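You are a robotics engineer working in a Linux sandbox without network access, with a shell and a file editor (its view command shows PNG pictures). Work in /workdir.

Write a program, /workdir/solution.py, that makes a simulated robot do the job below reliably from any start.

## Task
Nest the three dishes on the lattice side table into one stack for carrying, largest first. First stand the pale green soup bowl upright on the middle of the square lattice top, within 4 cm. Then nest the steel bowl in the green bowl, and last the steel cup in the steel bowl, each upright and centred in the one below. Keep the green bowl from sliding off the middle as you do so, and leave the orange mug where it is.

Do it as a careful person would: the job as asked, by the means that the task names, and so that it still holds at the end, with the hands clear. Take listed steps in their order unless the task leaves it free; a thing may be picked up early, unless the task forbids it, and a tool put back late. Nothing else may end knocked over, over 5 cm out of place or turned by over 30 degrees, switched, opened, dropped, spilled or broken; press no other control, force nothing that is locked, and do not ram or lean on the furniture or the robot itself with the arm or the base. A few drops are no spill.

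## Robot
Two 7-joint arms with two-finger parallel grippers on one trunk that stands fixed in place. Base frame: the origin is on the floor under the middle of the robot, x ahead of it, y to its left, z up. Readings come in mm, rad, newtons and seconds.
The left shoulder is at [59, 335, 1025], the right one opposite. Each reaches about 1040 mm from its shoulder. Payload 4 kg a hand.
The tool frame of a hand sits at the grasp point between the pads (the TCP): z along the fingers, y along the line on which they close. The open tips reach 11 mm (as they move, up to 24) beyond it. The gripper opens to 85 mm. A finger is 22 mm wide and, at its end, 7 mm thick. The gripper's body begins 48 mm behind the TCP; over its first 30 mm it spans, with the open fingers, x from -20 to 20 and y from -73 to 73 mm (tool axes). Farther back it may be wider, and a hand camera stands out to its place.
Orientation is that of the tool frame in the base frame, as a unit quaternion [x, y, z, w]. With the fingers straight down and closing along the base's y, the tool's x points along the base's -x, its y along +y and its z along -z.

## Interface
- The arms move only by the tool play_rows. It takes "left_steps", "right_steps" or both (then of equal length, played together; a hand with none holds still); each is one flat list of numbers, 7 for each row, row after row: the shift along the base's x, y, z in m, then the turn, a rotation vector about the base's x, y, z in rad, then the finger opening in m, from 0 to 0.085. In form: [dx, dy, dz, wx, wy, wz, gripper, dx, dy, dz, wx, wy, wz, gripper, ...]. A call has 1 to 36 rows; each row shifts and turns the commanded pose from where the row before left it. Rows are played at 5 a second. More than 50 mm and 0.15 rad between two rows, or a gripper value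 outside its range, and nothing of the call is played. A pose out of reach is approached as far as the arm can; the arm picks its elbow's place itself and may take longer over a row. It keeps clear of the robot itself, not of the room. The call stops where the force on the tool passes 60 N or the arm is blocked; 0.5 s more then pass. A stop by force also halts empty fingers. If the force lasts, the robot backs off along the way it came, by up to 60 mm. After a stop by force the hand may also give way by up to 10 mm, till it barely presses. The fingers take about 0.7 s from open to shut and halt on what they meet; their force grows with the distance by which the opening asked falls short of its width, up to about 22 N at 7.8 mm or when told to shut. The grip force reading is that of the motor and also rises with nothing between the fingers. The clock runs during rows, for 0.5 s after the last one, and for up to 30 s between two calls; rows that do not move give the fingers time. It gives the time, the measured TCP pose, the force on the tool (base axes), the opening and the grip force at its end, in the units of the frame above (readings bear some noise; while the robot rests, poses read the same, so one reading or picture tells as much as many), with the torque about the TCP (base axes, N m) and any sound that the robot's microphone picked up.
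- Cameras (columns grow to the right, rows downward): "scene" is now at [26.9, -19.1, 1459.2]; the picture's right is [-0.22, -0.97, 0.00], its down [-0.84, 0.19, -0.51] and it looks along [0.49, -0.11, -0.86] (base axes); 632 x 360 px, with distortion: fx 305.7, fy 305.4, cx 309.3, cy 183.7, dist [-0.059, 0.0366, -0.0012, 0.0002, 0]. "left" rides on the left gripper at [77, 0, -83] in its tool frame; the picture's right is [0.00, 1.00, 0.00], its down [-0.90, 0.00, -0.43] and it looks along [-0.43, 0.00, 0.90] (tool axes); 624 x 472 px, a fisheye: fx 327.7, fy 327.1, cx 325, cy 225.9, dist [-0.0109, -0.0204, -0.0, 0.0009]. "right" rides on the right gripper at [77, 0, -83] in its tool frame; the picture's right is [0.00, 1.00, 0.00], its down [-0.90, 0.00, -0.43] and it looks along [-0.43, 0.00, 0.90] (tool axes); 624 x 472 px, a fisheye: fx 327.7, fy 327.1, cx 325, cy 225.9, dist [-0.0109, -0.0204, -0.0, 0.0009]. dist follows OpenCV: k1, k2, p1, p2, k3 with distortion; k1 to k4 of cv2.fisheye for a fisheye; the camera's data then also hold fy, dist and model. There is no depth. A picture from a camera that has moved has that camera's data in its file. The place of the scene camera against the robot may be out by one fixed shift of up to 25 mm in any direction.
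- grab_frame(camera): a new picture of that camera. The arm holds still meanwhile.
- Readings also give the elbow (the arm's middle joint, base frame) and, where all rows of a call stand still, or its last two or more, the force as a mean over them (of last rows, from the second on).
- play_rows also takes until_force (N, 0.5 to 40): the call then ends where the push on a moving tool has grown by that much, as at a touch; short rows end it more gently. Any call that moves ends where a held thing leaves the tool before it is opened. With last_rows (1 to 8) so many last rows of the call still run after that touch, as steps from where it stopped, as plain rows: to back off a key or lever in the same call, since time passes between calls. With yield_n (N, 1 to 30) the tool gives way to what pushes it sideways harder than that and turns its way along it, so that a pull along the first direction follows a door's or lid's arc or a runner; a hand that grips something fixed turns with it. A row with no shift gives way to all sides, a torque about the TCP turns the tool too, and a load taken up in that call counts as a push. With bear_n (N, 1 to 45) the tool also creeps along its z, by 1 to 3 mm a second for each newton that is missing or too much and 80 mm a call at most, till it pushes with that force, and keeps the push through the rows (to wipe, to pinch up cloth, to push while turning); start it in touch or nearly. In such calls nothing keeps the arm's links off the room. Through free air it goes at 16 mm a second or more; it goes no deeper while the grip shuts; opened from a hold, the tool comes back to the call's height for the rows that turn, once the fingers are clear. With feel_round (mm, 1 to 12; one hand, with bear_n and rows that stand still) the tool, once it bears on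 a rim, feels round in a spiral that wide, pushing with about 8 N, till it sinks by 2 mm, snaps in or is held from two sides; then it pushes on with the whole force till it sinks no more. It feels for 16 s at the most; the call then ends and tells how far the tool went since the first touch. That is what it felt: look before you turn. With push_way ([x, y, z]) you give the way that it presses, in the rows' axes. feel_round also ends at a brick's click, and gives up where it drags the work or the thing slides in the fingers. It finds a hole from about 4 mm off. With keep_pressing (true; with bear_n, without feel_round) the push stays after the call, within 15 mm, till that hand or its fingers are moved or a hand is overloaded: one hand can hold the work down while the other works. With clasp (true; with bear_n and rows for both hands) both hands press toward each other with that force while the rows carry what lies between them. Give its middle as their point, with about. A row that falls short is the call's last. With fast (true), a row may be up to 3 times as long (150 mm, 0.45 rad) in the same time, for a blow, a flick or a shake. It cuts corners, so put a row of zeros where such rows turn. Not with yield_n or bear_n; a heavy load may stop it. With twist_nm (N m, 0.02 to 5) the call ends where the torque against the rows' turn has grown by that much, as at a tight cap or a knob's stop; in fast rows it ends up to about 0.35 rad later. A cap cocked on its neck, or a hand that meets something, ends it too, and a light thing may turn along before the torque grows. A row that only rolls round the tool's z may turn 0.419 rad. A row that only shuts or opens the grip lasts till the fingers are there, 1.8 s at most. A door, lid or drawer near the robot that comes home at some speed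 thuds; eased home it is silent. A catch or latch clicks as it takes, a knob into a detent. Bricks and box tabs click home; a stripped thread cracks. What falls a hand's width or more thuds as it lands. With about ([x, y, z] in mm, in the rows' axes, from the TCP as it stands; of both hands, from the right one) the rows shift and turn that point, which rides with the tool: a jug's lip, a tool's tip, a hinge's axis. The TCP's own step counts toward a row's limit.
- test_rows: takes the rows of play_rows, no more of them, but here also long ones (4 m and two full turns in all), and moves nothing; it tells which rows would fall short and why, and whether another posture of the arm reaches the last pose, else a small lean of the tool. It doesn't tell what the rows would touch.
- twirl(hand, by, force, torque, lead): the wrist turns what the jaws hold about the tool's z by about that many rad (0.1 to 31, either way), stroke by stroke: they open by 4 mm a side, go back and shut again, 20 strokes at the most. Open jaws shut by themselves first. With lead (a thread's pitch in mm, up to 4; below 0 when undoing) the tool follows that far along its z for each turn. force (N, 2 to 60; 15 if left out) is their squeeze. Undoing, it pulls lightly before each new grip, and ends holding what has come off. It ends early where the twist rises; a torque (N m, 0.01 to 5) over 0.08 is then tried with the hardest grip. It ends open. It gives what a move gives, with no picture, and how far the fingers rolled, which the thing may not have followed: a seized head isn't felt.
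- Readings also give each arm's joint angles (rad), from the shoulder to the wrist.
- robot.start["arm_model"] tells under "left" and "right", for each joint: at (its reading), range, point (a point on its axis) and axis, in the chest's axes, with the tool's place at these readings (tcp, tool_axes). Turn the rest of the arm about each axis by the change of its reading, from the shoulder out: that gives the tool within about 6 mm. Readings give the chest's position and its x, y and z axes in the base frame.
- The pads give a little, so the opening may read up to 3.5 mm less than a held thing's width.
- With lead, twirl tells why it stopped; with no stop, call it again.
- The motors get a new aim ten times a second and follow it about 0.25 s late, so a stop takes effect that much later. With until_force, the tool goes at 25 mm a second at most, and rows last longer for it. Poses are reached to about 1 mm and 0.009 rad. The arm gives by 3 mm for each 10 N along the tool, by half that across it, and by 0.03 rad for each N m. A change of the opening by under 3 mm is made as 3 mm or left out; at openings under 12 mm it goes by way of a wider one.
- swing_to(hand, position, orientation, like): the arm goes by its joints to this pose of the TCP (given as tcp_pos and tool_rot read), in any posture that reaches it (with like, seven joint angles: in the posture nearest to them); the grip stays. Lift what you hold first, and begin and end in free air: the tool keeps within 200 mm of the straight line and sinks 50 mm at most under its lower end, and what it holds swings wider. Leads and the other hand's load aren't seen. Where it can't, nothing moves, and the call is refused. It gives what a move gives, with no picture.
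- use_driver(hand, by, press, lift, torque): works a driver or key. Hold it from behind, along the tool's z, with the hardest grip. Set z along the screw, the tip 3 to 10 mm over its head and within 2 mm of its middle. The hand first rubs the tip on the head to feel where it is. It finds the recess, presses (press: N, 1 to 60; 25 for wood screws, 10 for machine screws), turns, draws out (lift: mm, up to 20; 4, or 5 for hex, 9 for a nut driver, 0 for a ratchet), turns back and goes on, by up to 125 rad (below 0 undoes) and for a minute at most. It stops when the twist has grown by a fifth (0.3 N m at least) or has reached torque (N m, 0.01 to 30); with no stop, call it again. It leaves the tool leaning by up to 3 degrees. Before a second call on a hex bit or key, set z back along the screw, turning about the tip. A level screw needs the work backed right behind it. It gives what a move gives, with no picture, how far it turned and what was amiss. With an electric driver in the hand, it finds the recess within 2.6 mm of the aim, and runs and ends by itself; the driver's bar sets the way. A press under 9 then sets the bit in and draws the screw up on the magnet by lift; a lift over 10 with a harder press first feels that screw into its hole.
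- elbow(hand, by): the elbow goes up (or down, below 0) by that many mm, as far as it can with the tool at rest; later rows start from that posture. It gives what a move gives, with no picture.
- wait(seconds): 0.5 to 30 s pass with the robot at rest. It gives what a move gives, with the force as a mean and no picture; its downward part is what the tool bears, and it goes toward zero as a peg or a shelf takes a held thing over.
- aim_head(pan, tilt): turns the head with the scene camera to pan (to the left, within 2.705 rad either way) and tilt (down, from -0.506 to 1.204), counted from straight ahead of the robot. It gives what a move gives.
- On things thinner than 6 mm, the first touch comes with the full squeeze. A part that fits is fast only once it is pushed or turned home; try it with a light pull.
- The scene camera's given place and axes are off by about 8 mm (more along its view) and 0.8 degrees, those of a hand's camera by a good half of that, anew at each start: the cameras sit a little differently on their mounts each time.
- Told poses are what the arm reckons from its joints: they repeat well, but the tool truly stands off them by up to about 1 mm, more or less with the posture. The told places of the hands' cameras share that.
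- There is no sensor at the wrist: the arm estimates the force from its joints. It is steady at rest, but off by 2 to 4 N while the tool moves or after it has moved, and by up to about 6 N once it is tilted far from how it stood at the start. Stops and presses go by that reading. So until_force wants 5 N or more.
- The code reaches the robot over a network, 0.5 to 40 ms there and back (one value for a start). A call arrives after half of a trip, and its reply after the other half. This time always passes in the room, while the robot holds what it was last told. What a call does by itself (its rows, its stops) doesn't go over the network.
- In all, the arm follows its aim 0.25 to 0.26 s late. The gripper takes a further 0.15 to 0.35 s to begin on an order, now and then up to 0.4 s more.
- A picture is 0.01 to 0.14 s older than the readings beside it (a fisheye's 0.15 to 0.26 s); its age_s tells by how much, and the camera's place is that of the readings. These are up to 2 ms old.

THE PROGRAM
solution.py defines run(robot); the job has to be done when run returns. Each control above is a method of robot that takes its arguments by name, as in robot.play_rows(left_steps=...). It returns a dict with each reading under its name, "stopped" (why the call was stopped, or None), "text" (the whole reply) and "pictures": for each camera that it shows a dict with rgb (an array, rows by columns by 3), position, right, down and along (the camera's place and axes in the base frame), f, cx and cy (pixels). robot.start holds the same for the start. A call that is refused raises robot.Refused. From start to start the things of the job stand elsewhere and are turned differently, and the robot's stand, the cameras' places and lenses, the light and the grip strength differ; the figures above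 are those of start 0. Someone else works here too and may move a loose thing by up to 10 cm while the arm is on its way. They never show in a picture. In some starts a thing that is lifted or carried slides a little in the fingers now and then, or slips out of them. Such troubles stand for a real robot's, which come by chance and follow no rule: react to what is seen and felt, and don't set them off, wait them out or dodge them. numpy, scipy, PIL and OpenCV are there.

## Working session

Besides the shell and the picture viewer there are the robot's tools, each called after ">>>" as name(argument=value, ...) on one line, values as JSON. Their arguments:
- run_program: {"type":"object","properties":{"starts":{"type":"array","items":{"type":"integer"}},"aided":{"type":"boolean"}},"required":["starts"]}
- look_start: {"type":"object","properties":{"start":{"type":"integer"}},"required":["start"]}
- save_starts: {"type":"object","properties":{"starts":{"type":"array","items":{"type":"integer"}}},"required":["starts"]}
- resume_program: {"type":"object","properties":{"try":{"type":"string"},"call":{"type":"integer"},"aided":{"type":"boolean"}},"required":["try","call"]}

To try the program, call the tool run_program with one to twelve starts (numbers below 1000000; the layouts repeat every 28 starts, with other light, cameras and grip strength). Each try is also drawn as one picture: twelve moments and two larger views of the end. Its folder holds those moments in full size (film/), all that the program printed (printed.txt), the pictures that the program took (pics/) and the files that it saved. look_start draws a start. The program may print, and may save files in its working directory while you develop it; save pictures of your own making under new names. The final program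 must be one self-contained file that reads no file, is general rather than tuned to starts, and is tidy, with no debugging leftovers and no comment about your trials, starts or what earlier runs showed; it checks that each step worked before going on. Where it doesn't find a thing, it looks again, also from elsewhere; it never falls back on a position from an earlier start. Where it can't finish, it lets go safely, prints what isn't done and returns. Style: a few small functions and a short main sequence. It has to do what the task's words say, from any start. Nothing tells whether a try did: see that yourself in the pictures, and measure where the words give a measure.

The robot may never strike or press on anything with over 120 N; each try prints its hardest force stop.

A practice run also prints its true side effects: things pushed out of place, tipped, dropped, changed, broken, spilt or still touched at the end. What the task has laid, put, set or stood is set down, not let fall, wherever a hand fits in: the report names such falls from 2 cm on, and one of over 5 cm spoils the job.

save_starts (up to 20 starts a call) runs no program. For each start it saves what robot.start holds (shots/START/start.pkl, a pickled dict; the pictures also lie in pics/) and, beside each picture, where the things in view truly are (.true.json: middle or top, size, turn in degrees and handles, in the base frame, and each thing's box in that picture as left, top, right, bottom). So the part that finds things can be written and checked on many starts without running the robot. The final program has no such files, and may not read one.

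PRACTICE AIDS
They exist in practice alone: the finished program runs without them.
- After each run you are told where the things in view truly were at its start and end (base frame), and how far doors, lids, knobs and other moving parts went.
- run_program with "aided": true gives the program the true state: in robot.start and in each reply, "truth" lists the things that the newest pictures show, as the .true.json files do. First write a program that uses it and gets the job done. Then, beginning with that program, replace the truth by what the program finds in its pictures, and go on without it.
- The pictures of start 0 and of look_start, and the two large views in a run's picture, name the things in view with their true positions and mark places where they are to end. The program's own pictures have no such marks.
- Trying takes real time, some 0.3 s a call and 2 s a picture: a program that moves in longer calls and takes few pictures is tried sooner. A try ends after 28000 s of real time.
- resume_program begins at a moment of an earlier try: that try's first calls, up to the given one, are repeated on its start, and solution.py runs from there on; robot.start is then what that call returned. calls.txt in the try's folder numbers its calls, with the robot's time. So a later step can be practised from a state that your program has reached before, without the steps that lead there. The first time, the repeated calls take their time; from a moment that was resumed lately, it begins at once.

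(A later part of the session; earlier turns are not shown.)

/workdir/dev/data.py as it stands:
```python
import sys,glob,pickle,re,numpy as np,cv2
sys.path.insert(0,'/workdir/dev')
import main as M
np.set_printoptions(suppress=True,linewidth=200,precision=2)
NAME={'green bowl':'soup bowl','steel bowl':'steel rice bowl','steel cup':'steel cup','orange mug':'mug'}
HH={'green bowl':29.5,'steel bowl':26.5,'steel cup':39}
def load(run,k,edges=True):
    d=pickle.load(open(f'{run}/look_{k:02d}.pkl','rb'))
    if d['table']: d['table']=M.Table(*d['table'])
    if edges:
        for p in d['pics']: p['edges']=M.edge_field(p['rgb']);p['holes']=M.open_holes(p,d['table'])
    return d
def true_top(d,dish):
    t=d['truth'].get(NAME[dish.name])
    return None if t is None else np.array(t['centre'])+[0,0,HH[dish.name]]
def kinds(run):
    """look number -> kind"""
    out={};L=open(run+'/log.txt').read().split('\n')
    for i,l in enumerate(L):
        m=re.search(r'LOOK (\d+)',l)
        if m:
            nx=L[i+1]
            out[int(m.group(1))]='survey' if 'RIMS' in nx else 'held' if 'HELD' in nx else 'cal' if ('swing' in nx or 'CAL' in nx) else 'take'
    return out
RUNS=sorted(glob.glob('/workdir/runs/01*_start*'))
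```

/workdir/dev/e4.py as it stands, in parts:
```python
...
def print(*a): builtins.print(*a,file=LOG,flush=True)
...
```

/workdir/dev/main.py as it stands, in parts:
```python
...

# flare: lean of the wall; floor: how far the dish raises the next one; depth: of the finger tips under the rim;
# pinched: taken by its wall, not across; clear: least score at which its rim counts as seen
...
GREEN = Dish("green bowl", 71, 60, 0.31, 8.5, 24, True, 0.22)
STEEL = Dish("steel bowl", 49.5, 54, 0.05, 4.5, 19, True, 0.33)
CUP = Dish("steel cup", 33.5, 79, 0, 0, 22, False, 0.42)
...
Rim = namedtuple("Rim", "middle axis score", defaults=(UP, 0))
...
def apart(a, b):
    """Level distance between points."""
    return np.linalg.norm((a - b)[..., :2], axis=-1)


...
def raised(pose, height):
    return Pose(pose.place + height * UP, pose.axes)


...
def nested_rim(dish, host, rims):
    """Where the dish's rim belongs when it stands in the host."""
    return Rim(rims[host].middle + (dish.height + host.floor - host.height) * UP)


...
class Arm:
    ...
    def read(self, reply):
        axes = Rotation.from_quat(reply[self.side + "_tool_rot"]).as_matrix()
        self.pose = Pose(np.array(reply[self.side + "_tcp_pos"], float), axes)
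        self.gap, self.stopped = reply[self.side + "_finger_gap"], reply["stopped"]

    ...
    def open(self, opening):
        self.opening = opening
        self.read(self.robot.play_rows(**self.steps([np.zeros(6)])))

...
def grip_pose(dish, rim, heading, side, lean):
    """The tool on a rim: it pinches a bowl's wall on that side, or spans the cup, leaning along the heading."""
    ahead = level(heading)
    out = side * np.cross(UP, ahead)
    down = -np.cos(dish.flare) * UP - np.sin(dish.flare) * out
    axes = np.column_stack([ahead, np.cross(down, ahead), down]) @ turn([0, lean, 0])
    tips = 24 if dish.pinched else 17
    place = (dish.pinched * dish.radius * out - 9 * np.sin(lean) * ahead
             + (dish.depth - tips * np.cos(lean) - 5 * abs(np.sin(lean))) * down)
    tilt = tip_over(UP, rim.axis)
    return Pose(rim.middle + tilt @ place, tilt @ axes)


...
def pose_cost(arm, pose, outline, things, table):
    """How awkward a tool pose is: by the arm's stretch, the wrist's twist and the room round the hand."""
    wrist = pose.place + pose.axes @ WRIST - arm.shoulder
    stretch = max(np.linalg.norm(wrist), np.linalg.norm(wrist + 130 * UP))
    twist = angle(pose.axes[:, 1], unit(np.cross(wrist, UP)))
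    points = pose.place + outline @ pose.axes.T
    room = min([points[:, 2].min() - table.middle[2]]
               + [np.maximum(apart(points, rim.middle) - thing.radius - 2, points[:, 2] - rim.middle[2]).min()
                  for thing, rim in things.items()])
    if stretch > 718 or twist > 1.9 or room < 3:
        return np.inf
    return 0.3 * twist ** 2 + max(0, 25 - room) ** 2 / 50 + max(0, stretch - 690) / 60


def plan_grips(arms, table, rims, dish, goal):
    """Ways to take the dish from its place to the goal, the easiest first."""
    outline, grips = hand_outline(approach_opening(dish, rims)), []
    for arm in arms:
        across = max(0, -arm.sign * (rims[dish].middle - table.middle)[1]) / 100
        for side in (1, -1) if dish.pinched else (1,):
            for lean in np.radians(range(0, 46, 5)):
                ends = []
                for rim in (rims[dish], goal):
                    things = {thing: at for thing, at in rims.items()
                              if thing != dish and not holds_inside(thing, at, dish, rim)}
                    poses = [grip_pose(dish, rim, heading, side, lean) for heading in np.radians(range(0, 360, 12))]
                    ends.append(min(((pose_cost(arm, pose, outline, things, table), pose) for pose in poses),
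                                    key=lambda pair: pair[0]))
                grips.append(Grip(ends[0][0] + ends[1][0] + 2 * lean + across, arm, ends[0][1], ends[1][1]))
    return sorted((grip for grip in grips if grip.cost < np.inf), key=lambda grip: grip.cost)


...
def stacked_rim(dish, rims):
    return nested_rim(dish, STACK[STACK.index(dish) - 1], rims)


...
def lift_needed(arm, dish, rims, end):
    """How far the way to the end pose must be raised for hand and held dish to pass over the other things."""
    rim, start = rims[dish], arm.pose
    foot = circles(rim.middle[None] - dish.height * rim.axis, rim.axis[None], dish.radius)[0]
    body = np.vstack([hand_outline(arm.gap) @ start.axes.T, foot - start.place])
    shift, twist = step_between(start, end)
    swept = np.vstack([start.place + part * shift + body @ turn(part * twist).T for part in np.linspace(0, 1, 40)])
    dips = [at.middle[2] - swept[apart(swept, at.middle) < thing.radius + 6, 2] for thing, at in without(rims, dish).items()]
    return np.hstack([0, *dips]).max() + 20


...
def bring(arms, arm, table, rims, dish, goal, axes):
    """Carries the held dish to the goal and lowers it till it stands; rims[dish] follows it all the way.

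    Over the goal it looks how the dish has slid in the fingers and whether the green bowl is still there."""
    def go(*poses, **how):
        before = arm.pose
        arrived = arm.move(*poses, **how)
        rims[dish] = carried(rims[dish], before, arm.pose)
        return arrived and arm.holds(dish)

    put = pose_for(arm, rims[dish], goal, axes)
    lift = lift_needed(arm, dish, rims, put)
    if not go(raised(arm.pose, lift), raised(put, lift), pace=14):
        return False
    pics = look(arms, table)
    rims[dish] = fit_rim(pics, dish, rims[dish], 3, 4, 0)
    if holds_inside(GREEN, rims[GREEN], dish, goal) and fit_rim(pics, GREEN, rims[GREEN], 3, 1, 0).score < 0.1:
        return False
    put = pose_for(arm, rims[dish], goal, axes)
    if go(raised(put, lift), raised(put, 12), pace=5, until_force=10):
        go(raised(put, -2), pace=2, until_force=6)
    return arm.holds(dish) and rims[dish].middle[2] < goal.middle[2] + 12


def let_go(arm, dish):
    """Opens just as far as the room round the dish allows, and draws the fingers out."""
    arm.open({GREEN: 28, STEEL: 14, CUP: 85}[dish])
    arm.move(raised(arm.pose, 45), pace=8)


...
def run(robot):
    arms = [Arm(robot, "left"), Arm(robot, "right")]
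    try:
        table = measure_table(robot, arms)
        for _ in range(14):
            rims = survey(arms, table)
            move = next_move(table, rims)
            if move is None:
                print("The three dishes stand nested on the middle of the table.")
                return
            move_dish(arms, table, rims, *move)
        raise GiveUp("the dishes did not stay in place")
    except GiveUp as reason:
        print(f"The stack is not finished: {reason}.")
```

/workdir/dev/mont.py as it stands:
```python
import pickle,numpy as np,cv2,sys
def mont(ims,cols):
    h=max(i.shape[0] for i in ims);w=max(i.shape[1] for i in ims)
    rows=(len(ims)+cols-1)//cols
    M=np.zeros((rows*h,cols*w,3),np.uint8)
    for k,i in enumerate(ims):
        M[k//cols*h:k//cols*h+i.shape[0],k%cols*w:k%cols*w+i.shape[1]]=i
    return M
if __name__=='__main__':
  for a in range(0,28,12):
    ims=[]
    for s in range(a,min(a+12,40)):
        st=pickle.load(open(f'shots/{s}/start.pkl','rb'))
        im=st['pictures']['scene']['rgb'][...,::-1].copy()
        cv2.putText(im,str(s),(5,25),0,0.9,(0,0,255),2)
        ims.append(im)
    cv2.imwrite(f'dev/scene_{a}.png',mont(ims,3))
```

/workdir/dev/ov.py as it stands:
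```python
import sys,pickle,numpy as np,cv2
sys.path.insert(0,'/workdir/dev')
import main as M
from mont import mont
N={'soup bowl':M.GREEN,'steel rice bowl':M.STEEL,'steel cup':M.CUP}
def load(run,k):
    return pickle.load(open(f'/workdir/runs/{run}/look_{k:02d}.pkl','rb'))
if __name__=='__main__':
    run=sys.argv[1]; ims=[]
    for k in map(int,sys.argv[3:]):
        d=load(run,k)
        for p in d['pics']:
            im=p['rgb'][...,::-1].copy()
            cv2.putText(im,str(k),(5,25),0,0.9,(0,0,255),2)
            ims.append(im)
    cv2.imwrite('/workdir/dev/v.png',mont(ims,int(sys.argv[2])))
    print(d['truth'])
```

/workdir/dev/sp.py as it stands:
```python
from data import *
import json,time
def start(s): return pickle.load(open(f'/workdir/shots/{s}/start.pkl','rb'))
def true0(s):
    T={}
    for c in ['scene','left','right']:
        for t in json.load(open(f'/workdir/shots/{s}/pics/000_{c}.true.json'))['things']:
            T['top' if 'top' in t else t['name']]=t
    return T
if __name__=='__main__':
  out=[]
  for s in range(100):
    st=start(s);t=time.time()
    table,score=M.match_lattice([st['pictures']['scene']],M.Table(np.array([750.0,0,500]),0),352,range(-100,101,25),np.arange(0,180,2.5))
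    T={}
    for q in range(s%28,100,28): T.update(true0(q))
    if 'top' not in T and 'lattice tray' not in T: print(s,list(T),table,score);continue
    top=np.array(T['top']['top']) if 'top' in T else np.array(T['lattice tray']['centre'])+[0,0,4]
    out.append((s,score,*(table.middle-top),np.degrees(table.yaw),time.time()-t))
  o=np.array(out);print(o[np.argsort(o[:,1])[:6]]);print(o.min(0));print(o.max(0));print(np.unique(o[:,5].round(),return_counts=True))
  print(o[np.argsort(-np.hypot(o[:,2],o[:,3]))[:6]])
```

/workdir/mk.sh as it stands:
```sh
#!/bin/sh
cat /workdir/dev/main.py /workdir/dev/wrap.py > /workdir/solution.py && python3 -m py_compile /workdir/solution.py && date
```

```bash
cd /workdir; python3 - <<'EOF'
s=open('dev/main.py').read()
def rep(a,b):
    global s
    assert s.count(a)==1,(a,s.count(a));s=s.replace(a,b)
rep("stretch > 718","stretch > 730")
rep("max(0, stretch - 690) / 60","max(0, stretch - 690) ** 2 / 900")
rep("range(0, 46, 5)","range(0, 61, 5)")
open('dev/main.py','w').write(s)
EOF
cd dev; (python3 pl.py 0 196 > pl0.txt &  python3 pl.py 1 196 > pl1.txt; wait); cat pl0.txt pl1.txt
cat > scen.py <<'EOF'

# ======== scenario: the first moves are scripted to set up an awkward state
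_nm = next_move
def _script(table, rims):
    key = tuple(int(round(v / 10)) for v in rims[GREEN].middle[:2]) if not hasattr(_script, 'todo') else None
    if key is not None:
        at = lambda d, x, y: lambda t, r: (d, Rim(t.middle + [x, y, d.height]))
        nest = lambda d, x=0, y=0: lambda t, r: (d, Rim(stacked_rim(d, r).middle + [x, y, 0]))
        g = rims[GREEN].middle
        if apart(g, np.array([776, -81, 0])) < 9: todo = [at(CUP, 160, 72)]                       # 8
        elif apart(g, np.array([751, -195, 0])) < 9: todo = [at(CUP, 150, 125)]                   # 17
        elif apart(g, np.array([703, -237, 0])) < 9: todo = [at(GREEN, 10, -60), nest(STEEL), nest(CUP)]   # 14
        elif apart(g, np.array([887, -154, 0])) < 9: todo = [at(GREEN, 30, -45), nest(STEEL)]     # 2
        elif apart(g, np.array([725, -122, 0])) < 9: todo = [at(GREEN, 0, 0), nest(STEEL), nest(CUP, 8, 7)]   # 15
        elif apart(g, np.array([717, -222, 0])) < 9: todo = [at(GREEN, 0, 0), nest(STEEL), at(CUP, 85, 75)]   # 16
        else: todo = [at(GREEN, 0, 0), lambda t, r: (CUP, nested_rim(CUP, GREEN, r))]
        _script.todo = todo
    if _script.todo:
        _ST['ev'].append('S'); return _script.todo.pop(0)(table, rims)
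    return _nm(table, rims)
next_move = _script
EOF
cd ..; cat dev/main.py dev/wrap.py dev/scen.py > solution.py
```

```text
17 steel cup 2 ['sb', 'gb', 'sb', 'sc'] nogrip steel cup at [162.  65.] table [774. -25.] 0.7
[(('nogrip', 4), 1), (('ok', 3), 121), (('ok', 4), 44), (('ok', 5), 3), (('ok', 6), 27)]
[(('ok', 3), 131), (('ok', 4), 39), (('ok', 5), 4), (('ok', 6), 22)]
```

>>> run_program(starts=[8,17,14,2,15,16,22], aided=true)

```text
start 8: the program ran to its end; ended at 390 s after 231 calls; force stops 0; side effects: none; picture: runs/015_start8/film.png
truly, at the start (base frame, mm): soup bowl middle [776.0, -81.0, 526.0], turned -72.0 degrees; steel rice bowl middle [592.0, 18.0, 523.0], turned 137.0 degrees; steel cup middle [858.0, 68.0, 535.0], turned 41.0 degrees
truly, at the end (base frame, mm): soup bowl middle [776.0, -17.0, 526.0], turned -76.0 degrees; steel rice bowl middle [777.0, -17.0, 531.0], turned 144.0 degrees; steel cup middle [776.0, -17.0, 548.0], turned 111.0 degrees; lattice tray middle [774.0, -25.0, 491.0], turned -133.0 degrees
The three dishes stand nested on the middle of the table.
S enbowl elbowl eelcup eelcup elbowl eelcup None

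start 17: the program ran to its end; ended at 245 s after 157 calls; force stops 0; side effects: none; picture: runs/015_start17/film.png
truly, at the start (base frame, mm): soup bowl middle [751.0, -195.0, 526.0], turned 75.0 degrees; lattice tray top [774.0, -25.0, 495.0], turned -135.0 degrees; steel rice bowl middle [712.0, 60.0, 523.0], turned -130.0 degrees; steel cup middle [862.0, 45.0, 535.0], turned 153.0 degrees
truly, at the end (base frame, mm): soup bowl middle [776.0, -21.0, 526.0], turned 63.0 degrees; steel rice bowl middle [775.0, -21.0, 531.0], turned -77.0 degrees; steel cup middle [777.0, -22.0, 548.0], turned 156.0 degrees; lattice tray middle [776.0, -23.0, 491.0], turned -133.0 degrees
The three dishes stand nested on the middle of the table.
S elbowl enbowl elbowl eelcup None

start 14: the program ran to its end; ended at 398 s after 248 calls; force stops 0; side effects: none; picture: runs/015_start14/film.png
truly, at the start (base frame, mm): soup bowl middle [703.0, -237.0, 526.0], turned -167.0 degrees; lattice tray top [704.0, -25.0, 495.0], turned -135.0 degrees; steel rice bowl middle [568.0, 76.0, 523.0], turned -129.0 degrees; steel cup middle [809.0, 127.0, 535.0], turned 58.0 degrees
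truly, at the end (base frame, mm): soup bowl middle [704.0, -25.0, 526.0], turned -179.0 degrees; steel rice bowl middle [704.0, -26.0, 531.0], turned -138.0 degrees; steel cup middle [705.0, -26.0, 548.0], turned 31.0 degrees; lattice tray middle [704.0, -25.0, 491.0], turned -133.0 degrees
The three dishes stand nested on the middle of the table.
S S S eelcup elbowl NOTAKE elbowl enbowl elbowl eelcup None

start 2: the program ran to its end; ended at 291 s after 184 calls; force stops 0; side effects: none; picture: runs/015_start2/film.png
truly, at the start (base frame, mm): soup bowl middle [887.0, -154.0, 526.0], turned 37.0 degrees; lattice tray top [810.0, 11.0, 495.0], turned -135.0 degrees; steel rice bowl middle [602.0, -15.0, 523.0], turned -144.0 degrees; steel cup middle [852.0, 154.0, 535.0], turned -106.0 degrees; lattice tray middle [810.0, 11.0, 491.0], turned -133.0 degrees
truly, at the end (base frame, mm): soup bowl middle [809.0, 14.0, 526.0], turned 62.0 degrees; steel rice bowl middle [810.0, 14.0, 531.0], turned -148.0 degrees; steel cup middle [808.0, 12.0, 548.0], turned -81.0 degrees; lattice tray middle [810.0, 11.0, 491.0], turned -133.0 degrees
The three dishes stand nested on the middle of the table.
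S S elbowl enbowl elbowl eelcup None

start 15: the program ran to its end; ended at 177 s after 106 calls; force stops 0; side effects: none; picture: runs/015_start15/film.png
truly, at the start (base frame, mm): soup bowl middle [725.0, -122.0, 526.0], turned -9.0 degrees; lattice tray top [668.0, 11.0, 495.0], turned -135.0 degrees; steel rice bowl middle [481.0, 0.0, 523.0], turned -135.0 degrees; steel cup middle [778.0, 129.0, 535.0], turned -61.0 degrees; lattice tray middle [668.0, 11.0, 491.0], turned -133.0 degrees
truly, at the end (base frame, mm): soup bowl middle [670.0, 14.0, 526.0], turned 1.0 degrees; lattice tray top [668.0, 11.0, 495.0], turned -135.0 degrees; steel rice bowl middle [670.0, 15.0, 531.0], turned -179.0 degrees; steel cup middle [674.0, 18.0, 548.0], turned -68.0 degrees; lattice tray middle [668.0, 11.0, 491.0], turned -133.0 degrees
The three dishes stand nested on the middle of the table.
S S S None

start 16: the program ran to its end; ended at 256 s after 152 calls; force stops 0; side effects: none; picture: runs/015_start16/film.png
truly, at the start (base frame, mm): soup bowl middle [717.0, -222.0, 526.0], turned 135.0 degrees; lattice tray top [739.0, 11.0, 495.0], turned -135.0 degrees; steel rice bowl middle [582.0, -94.0, 523.0], turned -6.0 degrees; steel cup middle [659.0, 167.0, 535.0], turned -70.0 degrees; lattice tray middle [739.0, 11.0, 491.0], turned -133.0 degrees
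truly, at the end (base frame, mm): soup bowl middle [734.0, 11.0, 526.0], turned 121.0 degrees; steel rice bowl middle [735.0, 11.0, 531.0], turned 24.0 degrees; steel cup middle [736.0, 11.0, 548.0], turned -88.0 degrees; lattice tray middle [739.0, 11.0, 491.0], turned -133.0 degrees
The three dishes stand nested on the middle of the table.
S S stop@68:and): the held thing left the tool; NOBRING S elbowl eelcup None

start 22: the program ran to its end; ended at 295 s after 182 calls; force stops 0; side effects: none; picture: runs/015_start22/film.png
truly, at the start (base frame, mm): soup bowl middle [749.0, -157.0, 526.0], turned 45.0 degrees; lattice tray top [668.0, 11.0, 495.0], turned -135.0 degrees; steel rice bowl middle [445.0, 17.0, 523.0], turned -139.0 degrees; steel cup middle [787.0, 103.0, 535.0], turned 126.0 degrees; lattice tray middle [668.0, 11.0, 491.0], turned -133.0 degrees
truly, at the end (base frame, mm): soup bowl middle [667.0, 7.0, 526.0], turned 63.0 degrees; steel rice bowl middle [667.0, 7.0, 531.0], turned -139.0 degrees; steel cup middle [668.0, 6.0, 548.0], turned 119.0 degrees; lattice tray middle [668.0, 11.0, 491.0], turned -133.0 degrees
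The three dishes stand nested on the middle of the table.
S S stop@68:nd): the held thing left the tool;  NOBRING elbowl eelcup stop@113:nd): the held thing left the tool;  NOBRING eelcup stop@132:nd): the held thing left the tool;  NOBRING eelcup stop@151:nd): the held thing left the tool;  NOBRING eelcup None
```

```bash
cd /workdir; f(){ sed 's/q \[[^]]*\]//; s/np.float64//g' | cut -c1-175; }; echo ==8; sed -n '/NEXT (.steel cup/,$p' runs/015_start8/log.txt | head -30 | f; echo ==17; sed -n '/LOOK 9/,$p' runs/015_start17/log.txt | head -28 | f; python3 - <<'EOF'
import sys;sys.path.insert(0,'dev')
from data import *
for k in kinds('runs/015_start17'):
    d=load('runs/015_start17',k,False);print(k,d['truth'].get('lattice tray',{}).get('centre'),d['truth']['mug']['centre'] if 'mug' in d['truth'] else '',end='; ') if k%3==0 else 0
EOF
```

```text
==8
168.0 NEXT ('steel cup', array([775.11, -21.55, 585.4 ]))
168.0 PLAN 0.2s 3 [((6.91), 'left'), ((7.05), 'left'), ((7.42), 'left')]
172.6   #107 swing_to left [926.9, 54.4, 693.7] gap 85.2 F [2.7, 0.4, -1.9]  
173.3   #109 play_rows left [927.0, 54.8, 693.9] gap 85.2 F [2.7, 0.4, -1.9]  
177.4   #110 play_rows left [926.2, 54.9, 623.1] gap 85.2 F [2.6, -0.2, 0.4]  
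178.4 LOOK 22 #113
182.1   #114 play_rows left [925.9, 54.0, 563.6] gap 85.2 F [1.1, -1.2, 0.7]  
183.1 LOOK 23 #117
185.1   #118 play_rows left [926.0, 54.2, 563.9] gap 69.3 F [1.0, -0.8, 0.2]  
185.1 TAKE True
185.1 LIFT 75.5733712462486
189.4   #119 play_rows left [767.4, -18.8, 652.7] gap 69.3 F [1.1, 0.9, -1.1]  
190.4 LOOK 24 #122
190.4 HELD steel c [775. -22. 662.] e[-1.  -0.2 -0.3] tilt 0/0 s0.88 EXP steel c [775. -22. 662.] e[-1.  -0.2 -0.3] tilt 0/0 s0.00
194.4   #123 play_rows left [767.4, -17.9, 588.0] gap 68.7 F [2.5, 0.6, -1.6]  
196.4   #124 play_rows left [768.3, -19.0, 576.5] gap 68.4 F [2.2, -0.2, 2.8]  
196.4 BRING True
197.7   #125 play_rows left [768.0, -17.7, 573.5] gap 85.2 F [1.9, 0.2, -2.4]  
199.4   #126 play_rows left [768.3, -17.9, 618.2] gap 85.2 F [2.4, -0.3, -2.5]  
200.7   #127 play_rows left [767.7, -17.4, 683.6] gap 85.2 F [2.1, -0.9, -2.5]  
204.2   #128 swing_to left [626.4, 206.8, 790.7] gap 84.9 F [1.3, -1.1, -1.4]  
205.2 LOOK 25 #131
205.2 RIMS 0.9s 
         green b [775. -23. 554.] e[ 0.4 -1.3 -2. ] tilt 0/0 s0.49 
         orange  [958. -45. 584.] s0.70
208.9   #132 swing_to left [736.7, 112.1, 763.1] gap 85.2 F [2.0, 0.9, -0.1]  
208.9       heard: thud
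209.9 LOOK 26 #134
212.6   #135 swing_to left [626.7, 206.4, 791.1] gap 85.2 F [2.2, -0.5, -0.3]  
215.2   #136 swing_to right [736.0, -161.4, 762.0] gap 85.2 F [-2.5, 1.2, 1.7]  
==17
 57.0 LOOK 9 #29
 57.0 RIMS 1.0s 
         green b [ 752. -195.  554.] e[ 0.7 -0.1 -1.9] tilt 0/0 s0.61 
         steel b [713.  61. 548.] e[ 1.5  0.7 -1.8] tilt 0/0 s0.68 
         steel c [863.  44. 573.] e[ 1.  -0.7 -1. ] tilt 0/0 s0.83 
         orange  [956. -45. 584.] s0.64
 57.0 PLAN 0.2s 5 [((1.94), 'left'), ((1.97), 'left'), ((2.11), 'left')]
 61.5   #30 swing_to left [857.0, 47.2, 695.4] gap 85.2 F [1.7, -1.3, 1.1]  
 62.2   #32 play_rows left [857.0, 47.2, 695.3] gap 85.2 F [1.9, -1.1, 1.3]  
 66.2   #33 play_rows left [856.6, 47.3, 626.5] gap 85.2 F [-0.1, -1.4, 1.1]  
 67.2 LOOK 10 #36
 71.0   #37 play_rows left [858.2, 46.7, 565.8] gap 85.2 F [0.7, -1.5, 1.0]  
 72.0 LOOK 11 #40
 74.0   #41 play_rows left [858.0, 46.9, 565.8] gap 68.4 F [1.4, -0.6, 0.8]  
 74.0 TAKE True
 74.0 LIFT 20.0
 76.1   #42 play_rows left [918.2, 100.8, 587.3] gap 68.8 F [-0.2, -3.3, 4.9]  
 77.1 LOOK 12 #45
 77.1 HELD steel c [920. 101. 572.] e[ 6.4  1.7 -4.2] tilt 0/7 s0.61 EXP steel c [925. 100. 595.] e[10.7  0.8 18.6] tilt 0/7 s0.00
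 79.3   #46 play_rows left [922.5, 101.1, 598.4] gap 68.8 F [1.4, -1.4, -1.2]  
 81.3   #47 play_rows left [923.4, 100.6, 587.3] gap 68.4 F [1.5, -2.5, 1.6]  
 81.3 BRING True
 82.6   #48 play_rows left [922.5, 100.0, 585.4] gap 85.2 F [1.3, -2.5, -0.1]  
 84.3   #49 play_rows left [922.4, 100.5, 630.4] gap 85.2 F [1.1, -1.2, 0.6]  
 85.4   #50 play_rows left [921.9, 100.2, 683.7] gap 85.2 F [0.7, -2.3, 0.8]  
 88.7   #51 swing_to left [626.7, 206.7, 790.4] gap 85.2 F [1.4, -1.8, 0.7]  
 89.7 LOOK 13 #54
 89.7 RIMS 1.1s 
3 [774.0, -25.0, 491.0] [970.0, -58.0, 541.0]; 6 [774.0, -25.0, 491.0] [970.0, -58.0, 541.0]; 9 [774.0, -25.0, 491.0] [970.0, -58.0, 541.0]; 12 [776.0, -23.0, 491.0] [972.0, -57.0, 541.0]; 15 [776.0, -23.0, 491.0] [972.0, -57.0, 541.0]; 18 [776.0, -23.0, 491.0] [972.0, -57.0, 541.0]; 21 [776.0, -23.0, 491.0] [972.0, -57.0, 541.0]; 24 [776.0, -23.0, 491.0] [972.0, -57.0, 541.0]; 27 [776.0, -23.0, 491.0] [972.0, -57.0, 541.0]; 
```

```bash
cd /workdir; f(){ sed 's/q \[[^]]*\]//; s/np.float64//g' | cut -c1-150; }; grep -E -B2 "TAKE|left the tool" runs/015_start22/log.txt | grep -vE "^--|LOOK|LIFT" | uniq | f; grep -E "steel c \[|PLAN" runs/015_start22/log.txt | f; echo ==14; grep -B8 "TAKE False" runs/015_start14/log.txt | f
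```

```text
 76.7   #41 play_rows right [737.8, -226.0, 554.1] gap 4.0 F [-1.1, 2.3, 0.9]  
 76.7 TAKE True
114.0   #67 play_rows left [784.8, 103.6, 569.6] gap 69.6 F [1.7, -0.3, 1.7]  
114.0 TAKE True
115.6   #68 play_rows left [785.4, 103.8, 644.5] gap 49.6 F [1.3, 0.2, 0.3]  stopped in row 6 (left hand): the held thing left the tool; the commanded
143.2   #86 play_rows left [408.5, -15.7, 554.0] gap 6.4 F [0.6, -0.4, 3.4]  
143.2 TAKE True
184.4   #112 play_rows left [782.3, 105.0, 569.4] gap 68.8 F [1.0, -0.2, 1.6]  
184.4 TAKE True
186.4   #113 play_rows left [781.8, 105.6, 642.3] gap 0.0 F [0.9, -0.9, 1.0]  stopped in row 6 (left hand): the held thing left the tool; the commande
214.1   #131 play_rows left [778.5, 95.4, 569.9] gap 71.2 F [1.7, -0.1, 1.6]  
214.1 TAKE True
216.2   #132 play_rows left [778.7, 95.3, 645.8] gap 0.0 F [1.7, -0.3, 0.8]  stopped in row 6 (left hand): the held thing left the tool; the commanded
244.1   #150 play_rows left [781.2, 86.2, 569.0] gap 69.2 F [1.8, 1.0, 0.6]  
244.1 TAKE True
245.5   #151 play_rows left [780.7, 85.8, 640.4] gap 42.8 F [0.6, 0.1, 1.2]  stopped in row 6 (left hand): the held thing left the tool; the commanded
273.4   #169 play_rows left [779.6, 83.2, 569.0] gap 68.4 F [1.9, -0.9, 2.3]  
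273.4 TAKE True
         steel c [788. 104. 573.] e[ 1.2  0.5 -0.6] tilt 0/0 s0.88 
 58.4 PLAN 0.5s 52 [((0.08), 'right'), ((0.09), 'right'), ((0.23), 'right')]
         steel c [788. 103. 573.] e[ 1.3  0.4 -0.9] tilt 0/0 s0.88 
 96.0 PLAN 0.2s 18 [((0.66), 'left'), ((0.7), 'left'), ((0.88), 'left')]
         steel c [784. 104. 573.] e[ 1.4  0.4 -0.5] tilt 0/0 s0.93 
124.0 PLAN 0.5s 52 [((0.02), 'left'), ((0.03), 'left'), ((0.13), 'right')]
         steel c [784. 104. 574.] e[ 1.1  0.2 -0.4] tilt 0/0 s0.91 
166.0 PLAN 0.2s 18 [((0.58), 'left'), ((0.7), 'left'), ((0.88), 'left')]
         steel c [781.  95. 574.] e[ 1.5  0.1 -0.4] tilt 0/0 s0.90 
195.5 PLAN 0.2s 19 [((0.7), 'left'), ((0.74), 'left'), ((0.92), 'left')]
         steel c [785.  87. 573.] e[ 1.6 -0.4 -0.6] tilt 0/0 s0.90 
225.6 PLAN 0.2s 19 [((0.74), 'left'), ((0.91), 'left'), ((0.92), 'left')]
         steel c [783.  84. 573.] e[ 1.1  0.6 -0.7] tilt 0/0 s0.92 
254.7 PLAN 0.2s 19 [((0.75), 'left'), ((0.92), 'left'), ((1.02), 'left')]
278.1 HELD steel c [668.   7. 664.] e[ 0.6 -0.8  0.7] tilt 0/0 s0.71 EXP steel c [668.   7. 663.] e[ 0.6 -1.1  0.3] tilt 0/0 s0.00
         steel c [668.   8. 586.] e[ 1.7  0.3 -1.4] tilt 3/1 s0.82 
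==14
         orange  [887. -45. 584.] s0.70
214.0 NEXT ('steel bowl', array([553.47,  20.94, 547.5 ]))
214.0 PLAN 0.5s 52 [((0.05), 'right'), ((0.14), 'right'), ((0.18), 'right')]
219.8   #132 swing_to right [672.9, -54.3, 690.8] gap 85.2 F [1.2, 0.1, 1.3]  
221.4   #134 play_rows right [672.7, -54.4, 691.6] gap 15.6 F [0.9, -0.1, 0.5]  
225.5   #135 play_rows right [673.4, -54.0, 620.3] gap 15.6 F [1.1, 0.0, 2.2]  
226.5 LOOK 26 #138
230.2   #139 play_rows right [674.1, -50.1, 573.5] gap 15.2 F [1.7, 0.6, 1.4]  stopped in row 13 (right hand): the force on the tool changed by as muc
230.2 TAKE False
```

```bash
cd /workdir; python3 dev/ov.py 015_start8 2 24 25 26 >/dev/null; sed -n '/LOOK 26/,/NEXT/p' runs/015_start8/log.txt | grep -v swing | cut -c1-150; python3 - <<'EOF'
import sys;sys.path.insert(0,'dev')
from data import *
for k in (24,25,26,27):
    d=load('runs/015_start8',k,False);print(k,[(n[:7],t['centre'],t['tilt']) for n,t in d['truth'].items() if 'latt' not in n])
EOF
```

```text
209.9 LOOK 26 #134
216.2 LOOK 27 #138
218.8 RIMS 1.8s 
         green b [777. -22. 553.] e[ 1.5  0.  -2.1] tilt 0/0 s0.55 
         orange  [959. -44. 584.] s0.66
225.2 LOOK 28 #142
234.5 LOOK 29 #146
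239.0 RIMS 3.2s 
         green b [776. -22. 554.] e[ 1.5  0.  -2. ] tilt 0/0 s0.56 
         steel b [726. 169. 548.] e[ 0.1  0.3 -1.7] tilt 0/0 s0.38 
         orange  [956. -43. 585.] s0.65
250.0 LOOK 30 #150
264.1 LOOK 31 #154
270.3 RIMS 4.2s 
         green b [776. -23. 554.] e[ 0.6 -1.1 -1.9] tilt 0/0 s0.54 
         steel b [726. 169. 548.] e[ 0.1  0.4 -1.6] tilt 0/0 s0.44 
         steel c [728. 165. 578.] e[-1.2 -2.5 -0.5] tilt 1/0 s0.45 
         orange  [956. -43. 585.] s0.59
270.3 NEXT ('steel cup', array([650.26,  77.28, 572.67]))
24 [('soup bo', [775.0, -22.0, 526.0], 0), ('steel r', [776.0, -22.0, 531.0], 2), ('steel c', [776.0, -22.0, 623.0], 0), ('mug', [970.0, -58.0, 541.0], 0)]
25 [('soup bo', [775.0, -22.0, 526.0], 0), ('steel r', [625.0, 211.0, 749.0], 17), ('steel c', [632.0, 204.0, 764.0], 17), ('mug', [970.0, -58.0, 541.0], 0)]
26 [('soup bo', [775.0, -22.0, 526.0], 0), ('steel r', [726.0, 169.0, 523.0], 0), ('steel c', [729.0, 168.0, 539.0], 0), ('mug', [970.0, -58.0, 541.0], 0)]
27 [('soup bo', [775.0, -22.0, 526.0], 0), ('steel r', [726.0, 169.0, 523.0], 0), ('steel c', [729.0, 168.0, 539.0], 0), ('mug', [970.0, -58.0, 541.0], 0)]
```

View /workdir/dev/v.png

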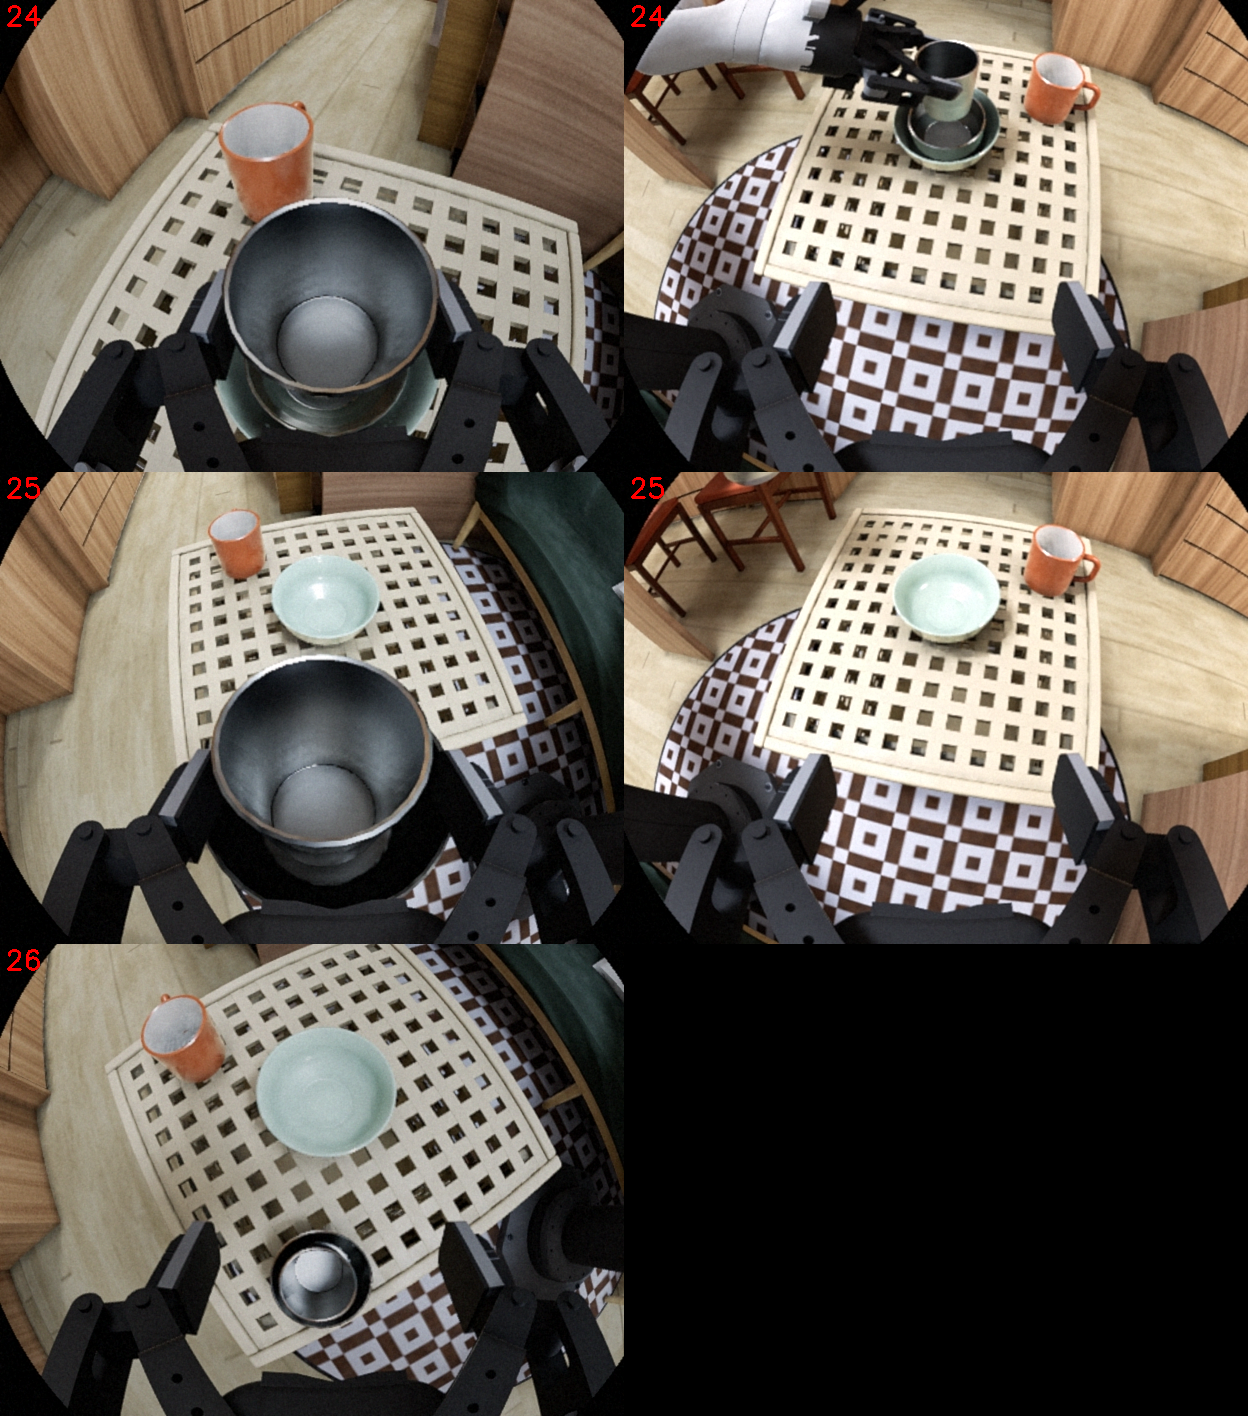

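```bash
cd /workdir; sed -n 128,134p runs/015_start22/calls.txt | cut -c1-250; cat > solution.py <<'EOF'
import numpy as np
def cup(r):
    return [(t['centre'], t['tilt']) for t in r.get('truth') or [] if t['name'] == 'steel cup']
def run(robot):
    print(robot.start['left_tcp_pos'], robot.start['left_finger_gap'], robot.start['left_grip_force'], robot.start['left_tool_rot'])
    for k in range(10):
        r = robot.play_rows(left_steps=[0, 0, 0.008, 0, 0, 0, 0])
        p = robot.grab_frame(camera='left')
        print(r['time'], r['left_tcp_pos'], r['left_finger_gap'], r['left_grip_force'], cup(p), (r['stopped'] or '')[:60])
EOF
```

```text
128 212.3 s wait
129 212.3 s grab_frame
130 212.4 s grab_frame
131 214.1 s play_rows
132 216.2 s play_rows
133 217.9 s play_rows
134 219.6 s play_rows
```

>>> resume_program(try="015_start22", call=131, aided=true)

```text
start 22: the program ran to its end; ended at 222 s after 20 calls; force stops 0; side effects: none; picture: runs/016_start22/film.png
truly, at the start (base frame, mm): soup bowl middle [749.0, -157.0, 526.0], turned 45.0 degrees; lattice tray top [668.0, 11.0, 495.0], turned -135.0 degrees; steel rice bowl middle [445.0, 17.0, 523.0], turned -139.0 degrees; steel cup middle [787.0, 103.0, 535.0], turned 126.0 degrees; lattice tray middle [668.0, 11.0, 491.0], turned -133.0 degrees
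truly, at the end (base frame, mm): soup bowl middle [667.0, 7.0, 526.0], turned 63.0 degrees; lattice tray top [668.0, 11.0, 495.0], turned -135.0 degrees; steel rice bowl middle [667.0, 7.0, 531.0], turned -139.0 degrees; steel cup middle [779.0, 100.0, 535.0], turned 131.0 degrees; mug middle [864.0, -23.0, 541.0], turned -45.0 degrees; lattice tray middle [668.0, 11.0, 491.0], turned -133.0 degrees
[778.4, 95.6, 569.7] 71.2 25.4 [0.991, 0.0, 0.132, -0.002]
214.8 [778.5, 95.8, 577.0] 71.2 25.4 [([780.0, 96.0, 542.0], 0)] 
215.5 [778.1, 95.9, 584.8] 71.2 25.8 [([780.0, 96.0, 550.0], 0)] 
216.2 [778.5, 94.9, 593.3] 71.2 25.5 [([780.0, 95.0, 559.0], 0)] 
216.9 [778.3, 95.4, 600.9] 70.4 1.8 [([779.0, 100.0, 536.0], 2)] 
217.4 [778.6, 95.2, 603.7] 60.0 0.0 [([780.0, 100.0, 535.0], 0)] stopped in row 1 (left hand): the held thing left the tool; 
218.7 [778.8, 95.2, 612.2] 0.0 20.8 [([779.0, 100.0, 535.0], 0)] 
219.5 [778.5, 95.7, 619.1] 0.0 21.2 [([779.0, 100.0, 535.0], 0)] 
220.2 [778.1, 95.6, 627.6] 0.0 21.0 [([779.0, 100.0, 535.0], 0)] 
220.9 [778.2, 95.8, 634.6] 0.0 21.1 [([779.0, 100.0, 535.0], 0)] 
221.7 [778.2, 95.8, 643.9] 0.0 20.9 [([779.0, 100.0, 535.0], 0)]
```

```bash
cd /workdir; python3 - <<'EOF'
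s=open('dev/main.py').read()
def rep(a,b):
    global s
    assert s.count(a)==1,(a,s.count(a));s=s.replace(a,b)
i=s.index('# flare: lean');j=s.index('STACK = ')
s=s[:i]+'''# flare: lean of the wall; floor: how far the dish raises the next one; clear: least score at which its rim counts as seen;
# pinched: taken by its wall, not across; depth: of the finger tips under the rim; release: opening that frees it
Dish = namedtuple("Dish", "name radius height flare floor clear pinched depth release")
GREEN = Dish("green bowl", 71, 60, 0.31, 8.5, 0.22, True, 24, 28)
STEEL = Dish("steel bowl", 49.5, 54, 0.05, 4.5, 0.33, True, 19, 14)
CUP = Dish("steel cup", 33.5, 79, 0, 0, 0.42, False, 23, 78)
MUG = Dish("orange mug", 38.5, 91, 0, 0, 0.4, False, 0, 0)
'''+s[j:]
rep('''    tips = 24 if dish.pinched else 17
''','''    tips, corner = (24, 5) if dish.pinched else (17, 11)
''')
rep("- 5 * abs(np.sin(lean))","- corner * np.sin(lean)")
rep("arm.open({GREEN: 28, STEEL: 14, CUP: 85}[dish])","arm.open(dish.release)")
rep("np.hstack([0, *dips]).max() + 20","np.hstack([10, *dips]).max() + 20")
rep("    if not go(raised(arm.pose, lift), raised(put, lift), pace=14):","    if not (go(raised(arm.pose, lift), pace=10) and go(raised(put, lift), pace=14)):")
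rep("range(14)","range(20)")
open('dev/main.py','w').write(s)
c=open('dev/scen.py').read()
c=c.replace("else: todo = [at(GREEN, 0, 0), lambda t, r: (CUP, nested_rim(CUP, GREEN, r))]","elif apart(g, np.array([803, -37, 0])) < 9: todo = [at(CUP, 130, 125)]   # 20\n        else: todo = [at(GREEN, 0, 0), lambda t, r: (CUP, nested_rim(CUP, GREEN, r))]")
c=c.replace("nest(CUP, 8, 7)","nest(CUP, -11, 7)")
open('dev/scen.py','w').write(c)
EOF
cat dev/main.py dev/wrap.py dev/scen.py > solution.py
```

```text
(no output)
```

>>> run_program(starts=[8,17,20,36,15,16,23], aided=true)

```text
start 8: the program ran to its end; ended at 211 s after 137 calls; force stops 0; side effects: none; picture: runs/017_start8/film.png
truly, at the start (base frame, mm): soup bowl middle [776.0, -81.0, 526.0], turned -72.0 degrees; steel rice bowl middle [592.0, 18.0, 523.0], turned 137.0 degrees; steel cup middle [858.0, 68.0, 535.0], turned 41.0 degrees
truly, at the end (base frame, mm): soup bowl middle [773.0, -25.0, 526.0], turned -75.0 degrees; steel rice bowl middle [774.0, -26.0, 531.0], turned 127.0 degrees; steel cup middle [774.0, -25.0, 548.0], turned 28.0 degrees; lattice tray middle [774.0, -25.0, 491.0], turned -133.0 degrees
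The three dishes stand nested on the middle of the table.
S enbowl elbowl eelcup None

start 17: the program ran to its end; ended at 270 s after 178 calls; force stops 0; side effects: none; picture: runs/017_start17/film.png
truly, at the start (base frame, mm): soup bowl middle [751.0, -195.0, 526.0], turned 75.0 degrees; lattice tray top [774.0, -25.0, 495.0], turned -135.0 degrees; steel rice bowl middle [712.0, 60.0, 523.0], turned -130.0 degrees; steel cup middle [862.0, 45.0, 535.0], turned 153.0 degrees
truly, at the end (base frame, mm): soup bowl middle [769.0, -32.0, 526.0], turned 62.0 degrees; lattice tray top [774.0, -25.0, 495.0], turned -135.0 degrees; steel rice bowl middle [769.0, -32.0, 531.0], turned -120.0 degrees; steel cup middle [771.0, -32.0, 548.0], turned 138.0 degrees; lattice tray middle [774.0, -25.0, 491.0], turned -133.0 degrees
The three dishes stand nested on the middle of the table.
S stop@42:nd): the held thing left the tool;  NOBRING elbowl enbowl elbowl eelcup stop@144:and): the held thing left the tool; NOBRING eelcup None

start 20: the program ran to its end; ended at 221 s after 137 calls; force stops 0; side effects: none; picture: runs/017_start20/film.png
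truly, at the start (base frame, mm): soup bowl middle [803.0, -37.0, 526.0], turned 132.0 degrees; lattice tray top [774.0, 46.0, 495.0], turned -135.0 degrees; steel rice bowl middle [643.0, 90.0, 523.0], turned -70.0 degrees; steel cup middle [849.0, 220.0, 535.0], turned -162.0 degrees
truly, at the end (base frame, mm): soup bowl middle [773.0, 42.0, 526.0], turned 131.0 degrees; lattice tray top [774.0, 46.0, 495.0], turned -135.0 degrees; steel rice bowl middle [773.0, 42.0, 531.0], turned -82.0 degrees; steel cup middle [774.0, 42.0, 548.0], turned -173.0 degrees; lattice tray middle [774.0, 46.0, 491.0], turned -133.0 degrees
The three dishes stand nested on the middle of the table.
S enbowl elbowl eelcup None

start 36: the program ran to its end; ended at 213 s after 137 calls; force stops 0; side effects: none; picture: runs/017_start36/film.png
truly, at the start (base frame, mm): soup bowl middle [776.0, -80.0, 526.0], turned -72.0 degrees; lattice tray top [774.0, -25.0, 495.0], turned -135.0 degrees; steel rice bowl middle [592.0, 18.0, 523.0], turned 137.0 degrees; steel cup middle [858.0, 68.0, 535.0], turned 41.0 degrees
truly, at the end (base frame, mm): soup bowl middle [775.0, -22.0, 526.0], turned -76.0 degrees; lattice tray top [774.0, -25.0, 495.0], turned -135.0 degrees; steel rice bowl middle [776.0, -22.0, 531.0], turned 164.0 degrees; steel cup middle [775.0, -21.0, 548.0], turned 43.0 degrees; lattice tray middle [774.0, -25.0, 491.0], turned -133.0 degrees
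The three dishes stand nested on the middle of the table.
S enbowl elbowl eelcup None

start 15: the program ran to its end; ended at 215 s after 131 calls; force stops 0; side effects: none; picture: runs/017_start15/film.png
truly, at the start (base frame, mm): soup bowl middle [725.0, -122.0, 526.0], turned -9.0 degrees; lattice tray top [668.0, 11.0, 495.0], turned -135.0 degrees; steel rice bowl middle [481.0, 0.0, 523.0], turned -135.0 degrees; steel cup middle [778.0, 129.0, 535.0], turned -61.0 degrees; lattice tray middle [668.0, 11.0, 491.0], turned -133.0 degrees
truly, at the end (base frame, mm): soup bowl middle [667.0, 11.0, 526.0], turned 2.0 degrees; steel rice bowl middle [667.0, 12.0, 531.0], turned -178.0 degrees; steel cup middle [666.0, 11.0, 548.0], turned -62.0 degrees; lattice tray middle [668.0, 11.0, 491.0], turned -133.0 degrees
The three dishes stand nested on the middle of the table.
S S S stop@96:nd): the held thing left the tool;  NOBRING eelcup None

start 16: the program ran to its end; ended at 214 s after 130 calls; force stops 0; side effects: none; picture: runs/017_start16/film.png
truly, at the start (base frame, mm): soup bowl middle [717.0, -222.0, 526.0], turned 135.0 degrees; lattice tray top [739.0, 11.0, 495.0], turned -135.0 degrees; steel rice bowl middle [582.0, -94.0, 523.0], turned -6.0 degrees; steel cup middle [659.0, 167.0, 535.0], turned -70.0 degrees; lattice tray middle [739.0, 11.0, 491.0], turned -133.0 degrees
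truly, at the end (base frame, mm): soup bowl middle [739.0, 10.0, 526.0], turned 122.0 degrees; lattice tray top [739.0, 11.0, 495.0], turned -135.0 degrees; steel rice bowl middle [740.0, 10.0, 531.0], turned 24.0 degrees; steel cup middle [742.0, 10.0, 548.0], turned -87.0 degrees; lattice tray middle [739.0, 11.0, 491.0], turned -133.0 degrees
The three dishes stand nested on the middle of the table.
S S S stop@96:nd): the held thing left the tool;  NOBRING eelcup None

start 23: the program ran to its end; ended at 201 s after 122 calls; force stops 0; side effects: none; picture: runs/017_start23/film.png
truly, at the start (base frame, mm): soup bowl middle [709.0, -94.0, 526.0], turned -12.0 degrees; lattice tray top [704.0, 46.0, 495.0], turned -135.0 degrees; steel rice bowl middle [564.0, 137.0, 523.0], turned -138.0 degrees; steel cup middle [672.0, 188.0, 535.0], turned -54.0 degrees
truly, at the end (base frame, mm): soup bowl middle [702.0, 42.0, 526.0], turned -25.0 degrees; lattice tray top [704.0, 46.0, 495.0], turned -135.0 degrees; steel rice bowl middle [702.0, 41.0, 531.0], turned -168.0 degrees; steel cup middle [704.0, 42.0, 548.0], turned -71.0 degrees; lattice tray middle [704.0, 46.0, 491.0], turned -133.0 degrees
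The three dishes stand nested on the middle of the table.
S S NOTAKE elbowl eelcup None
```

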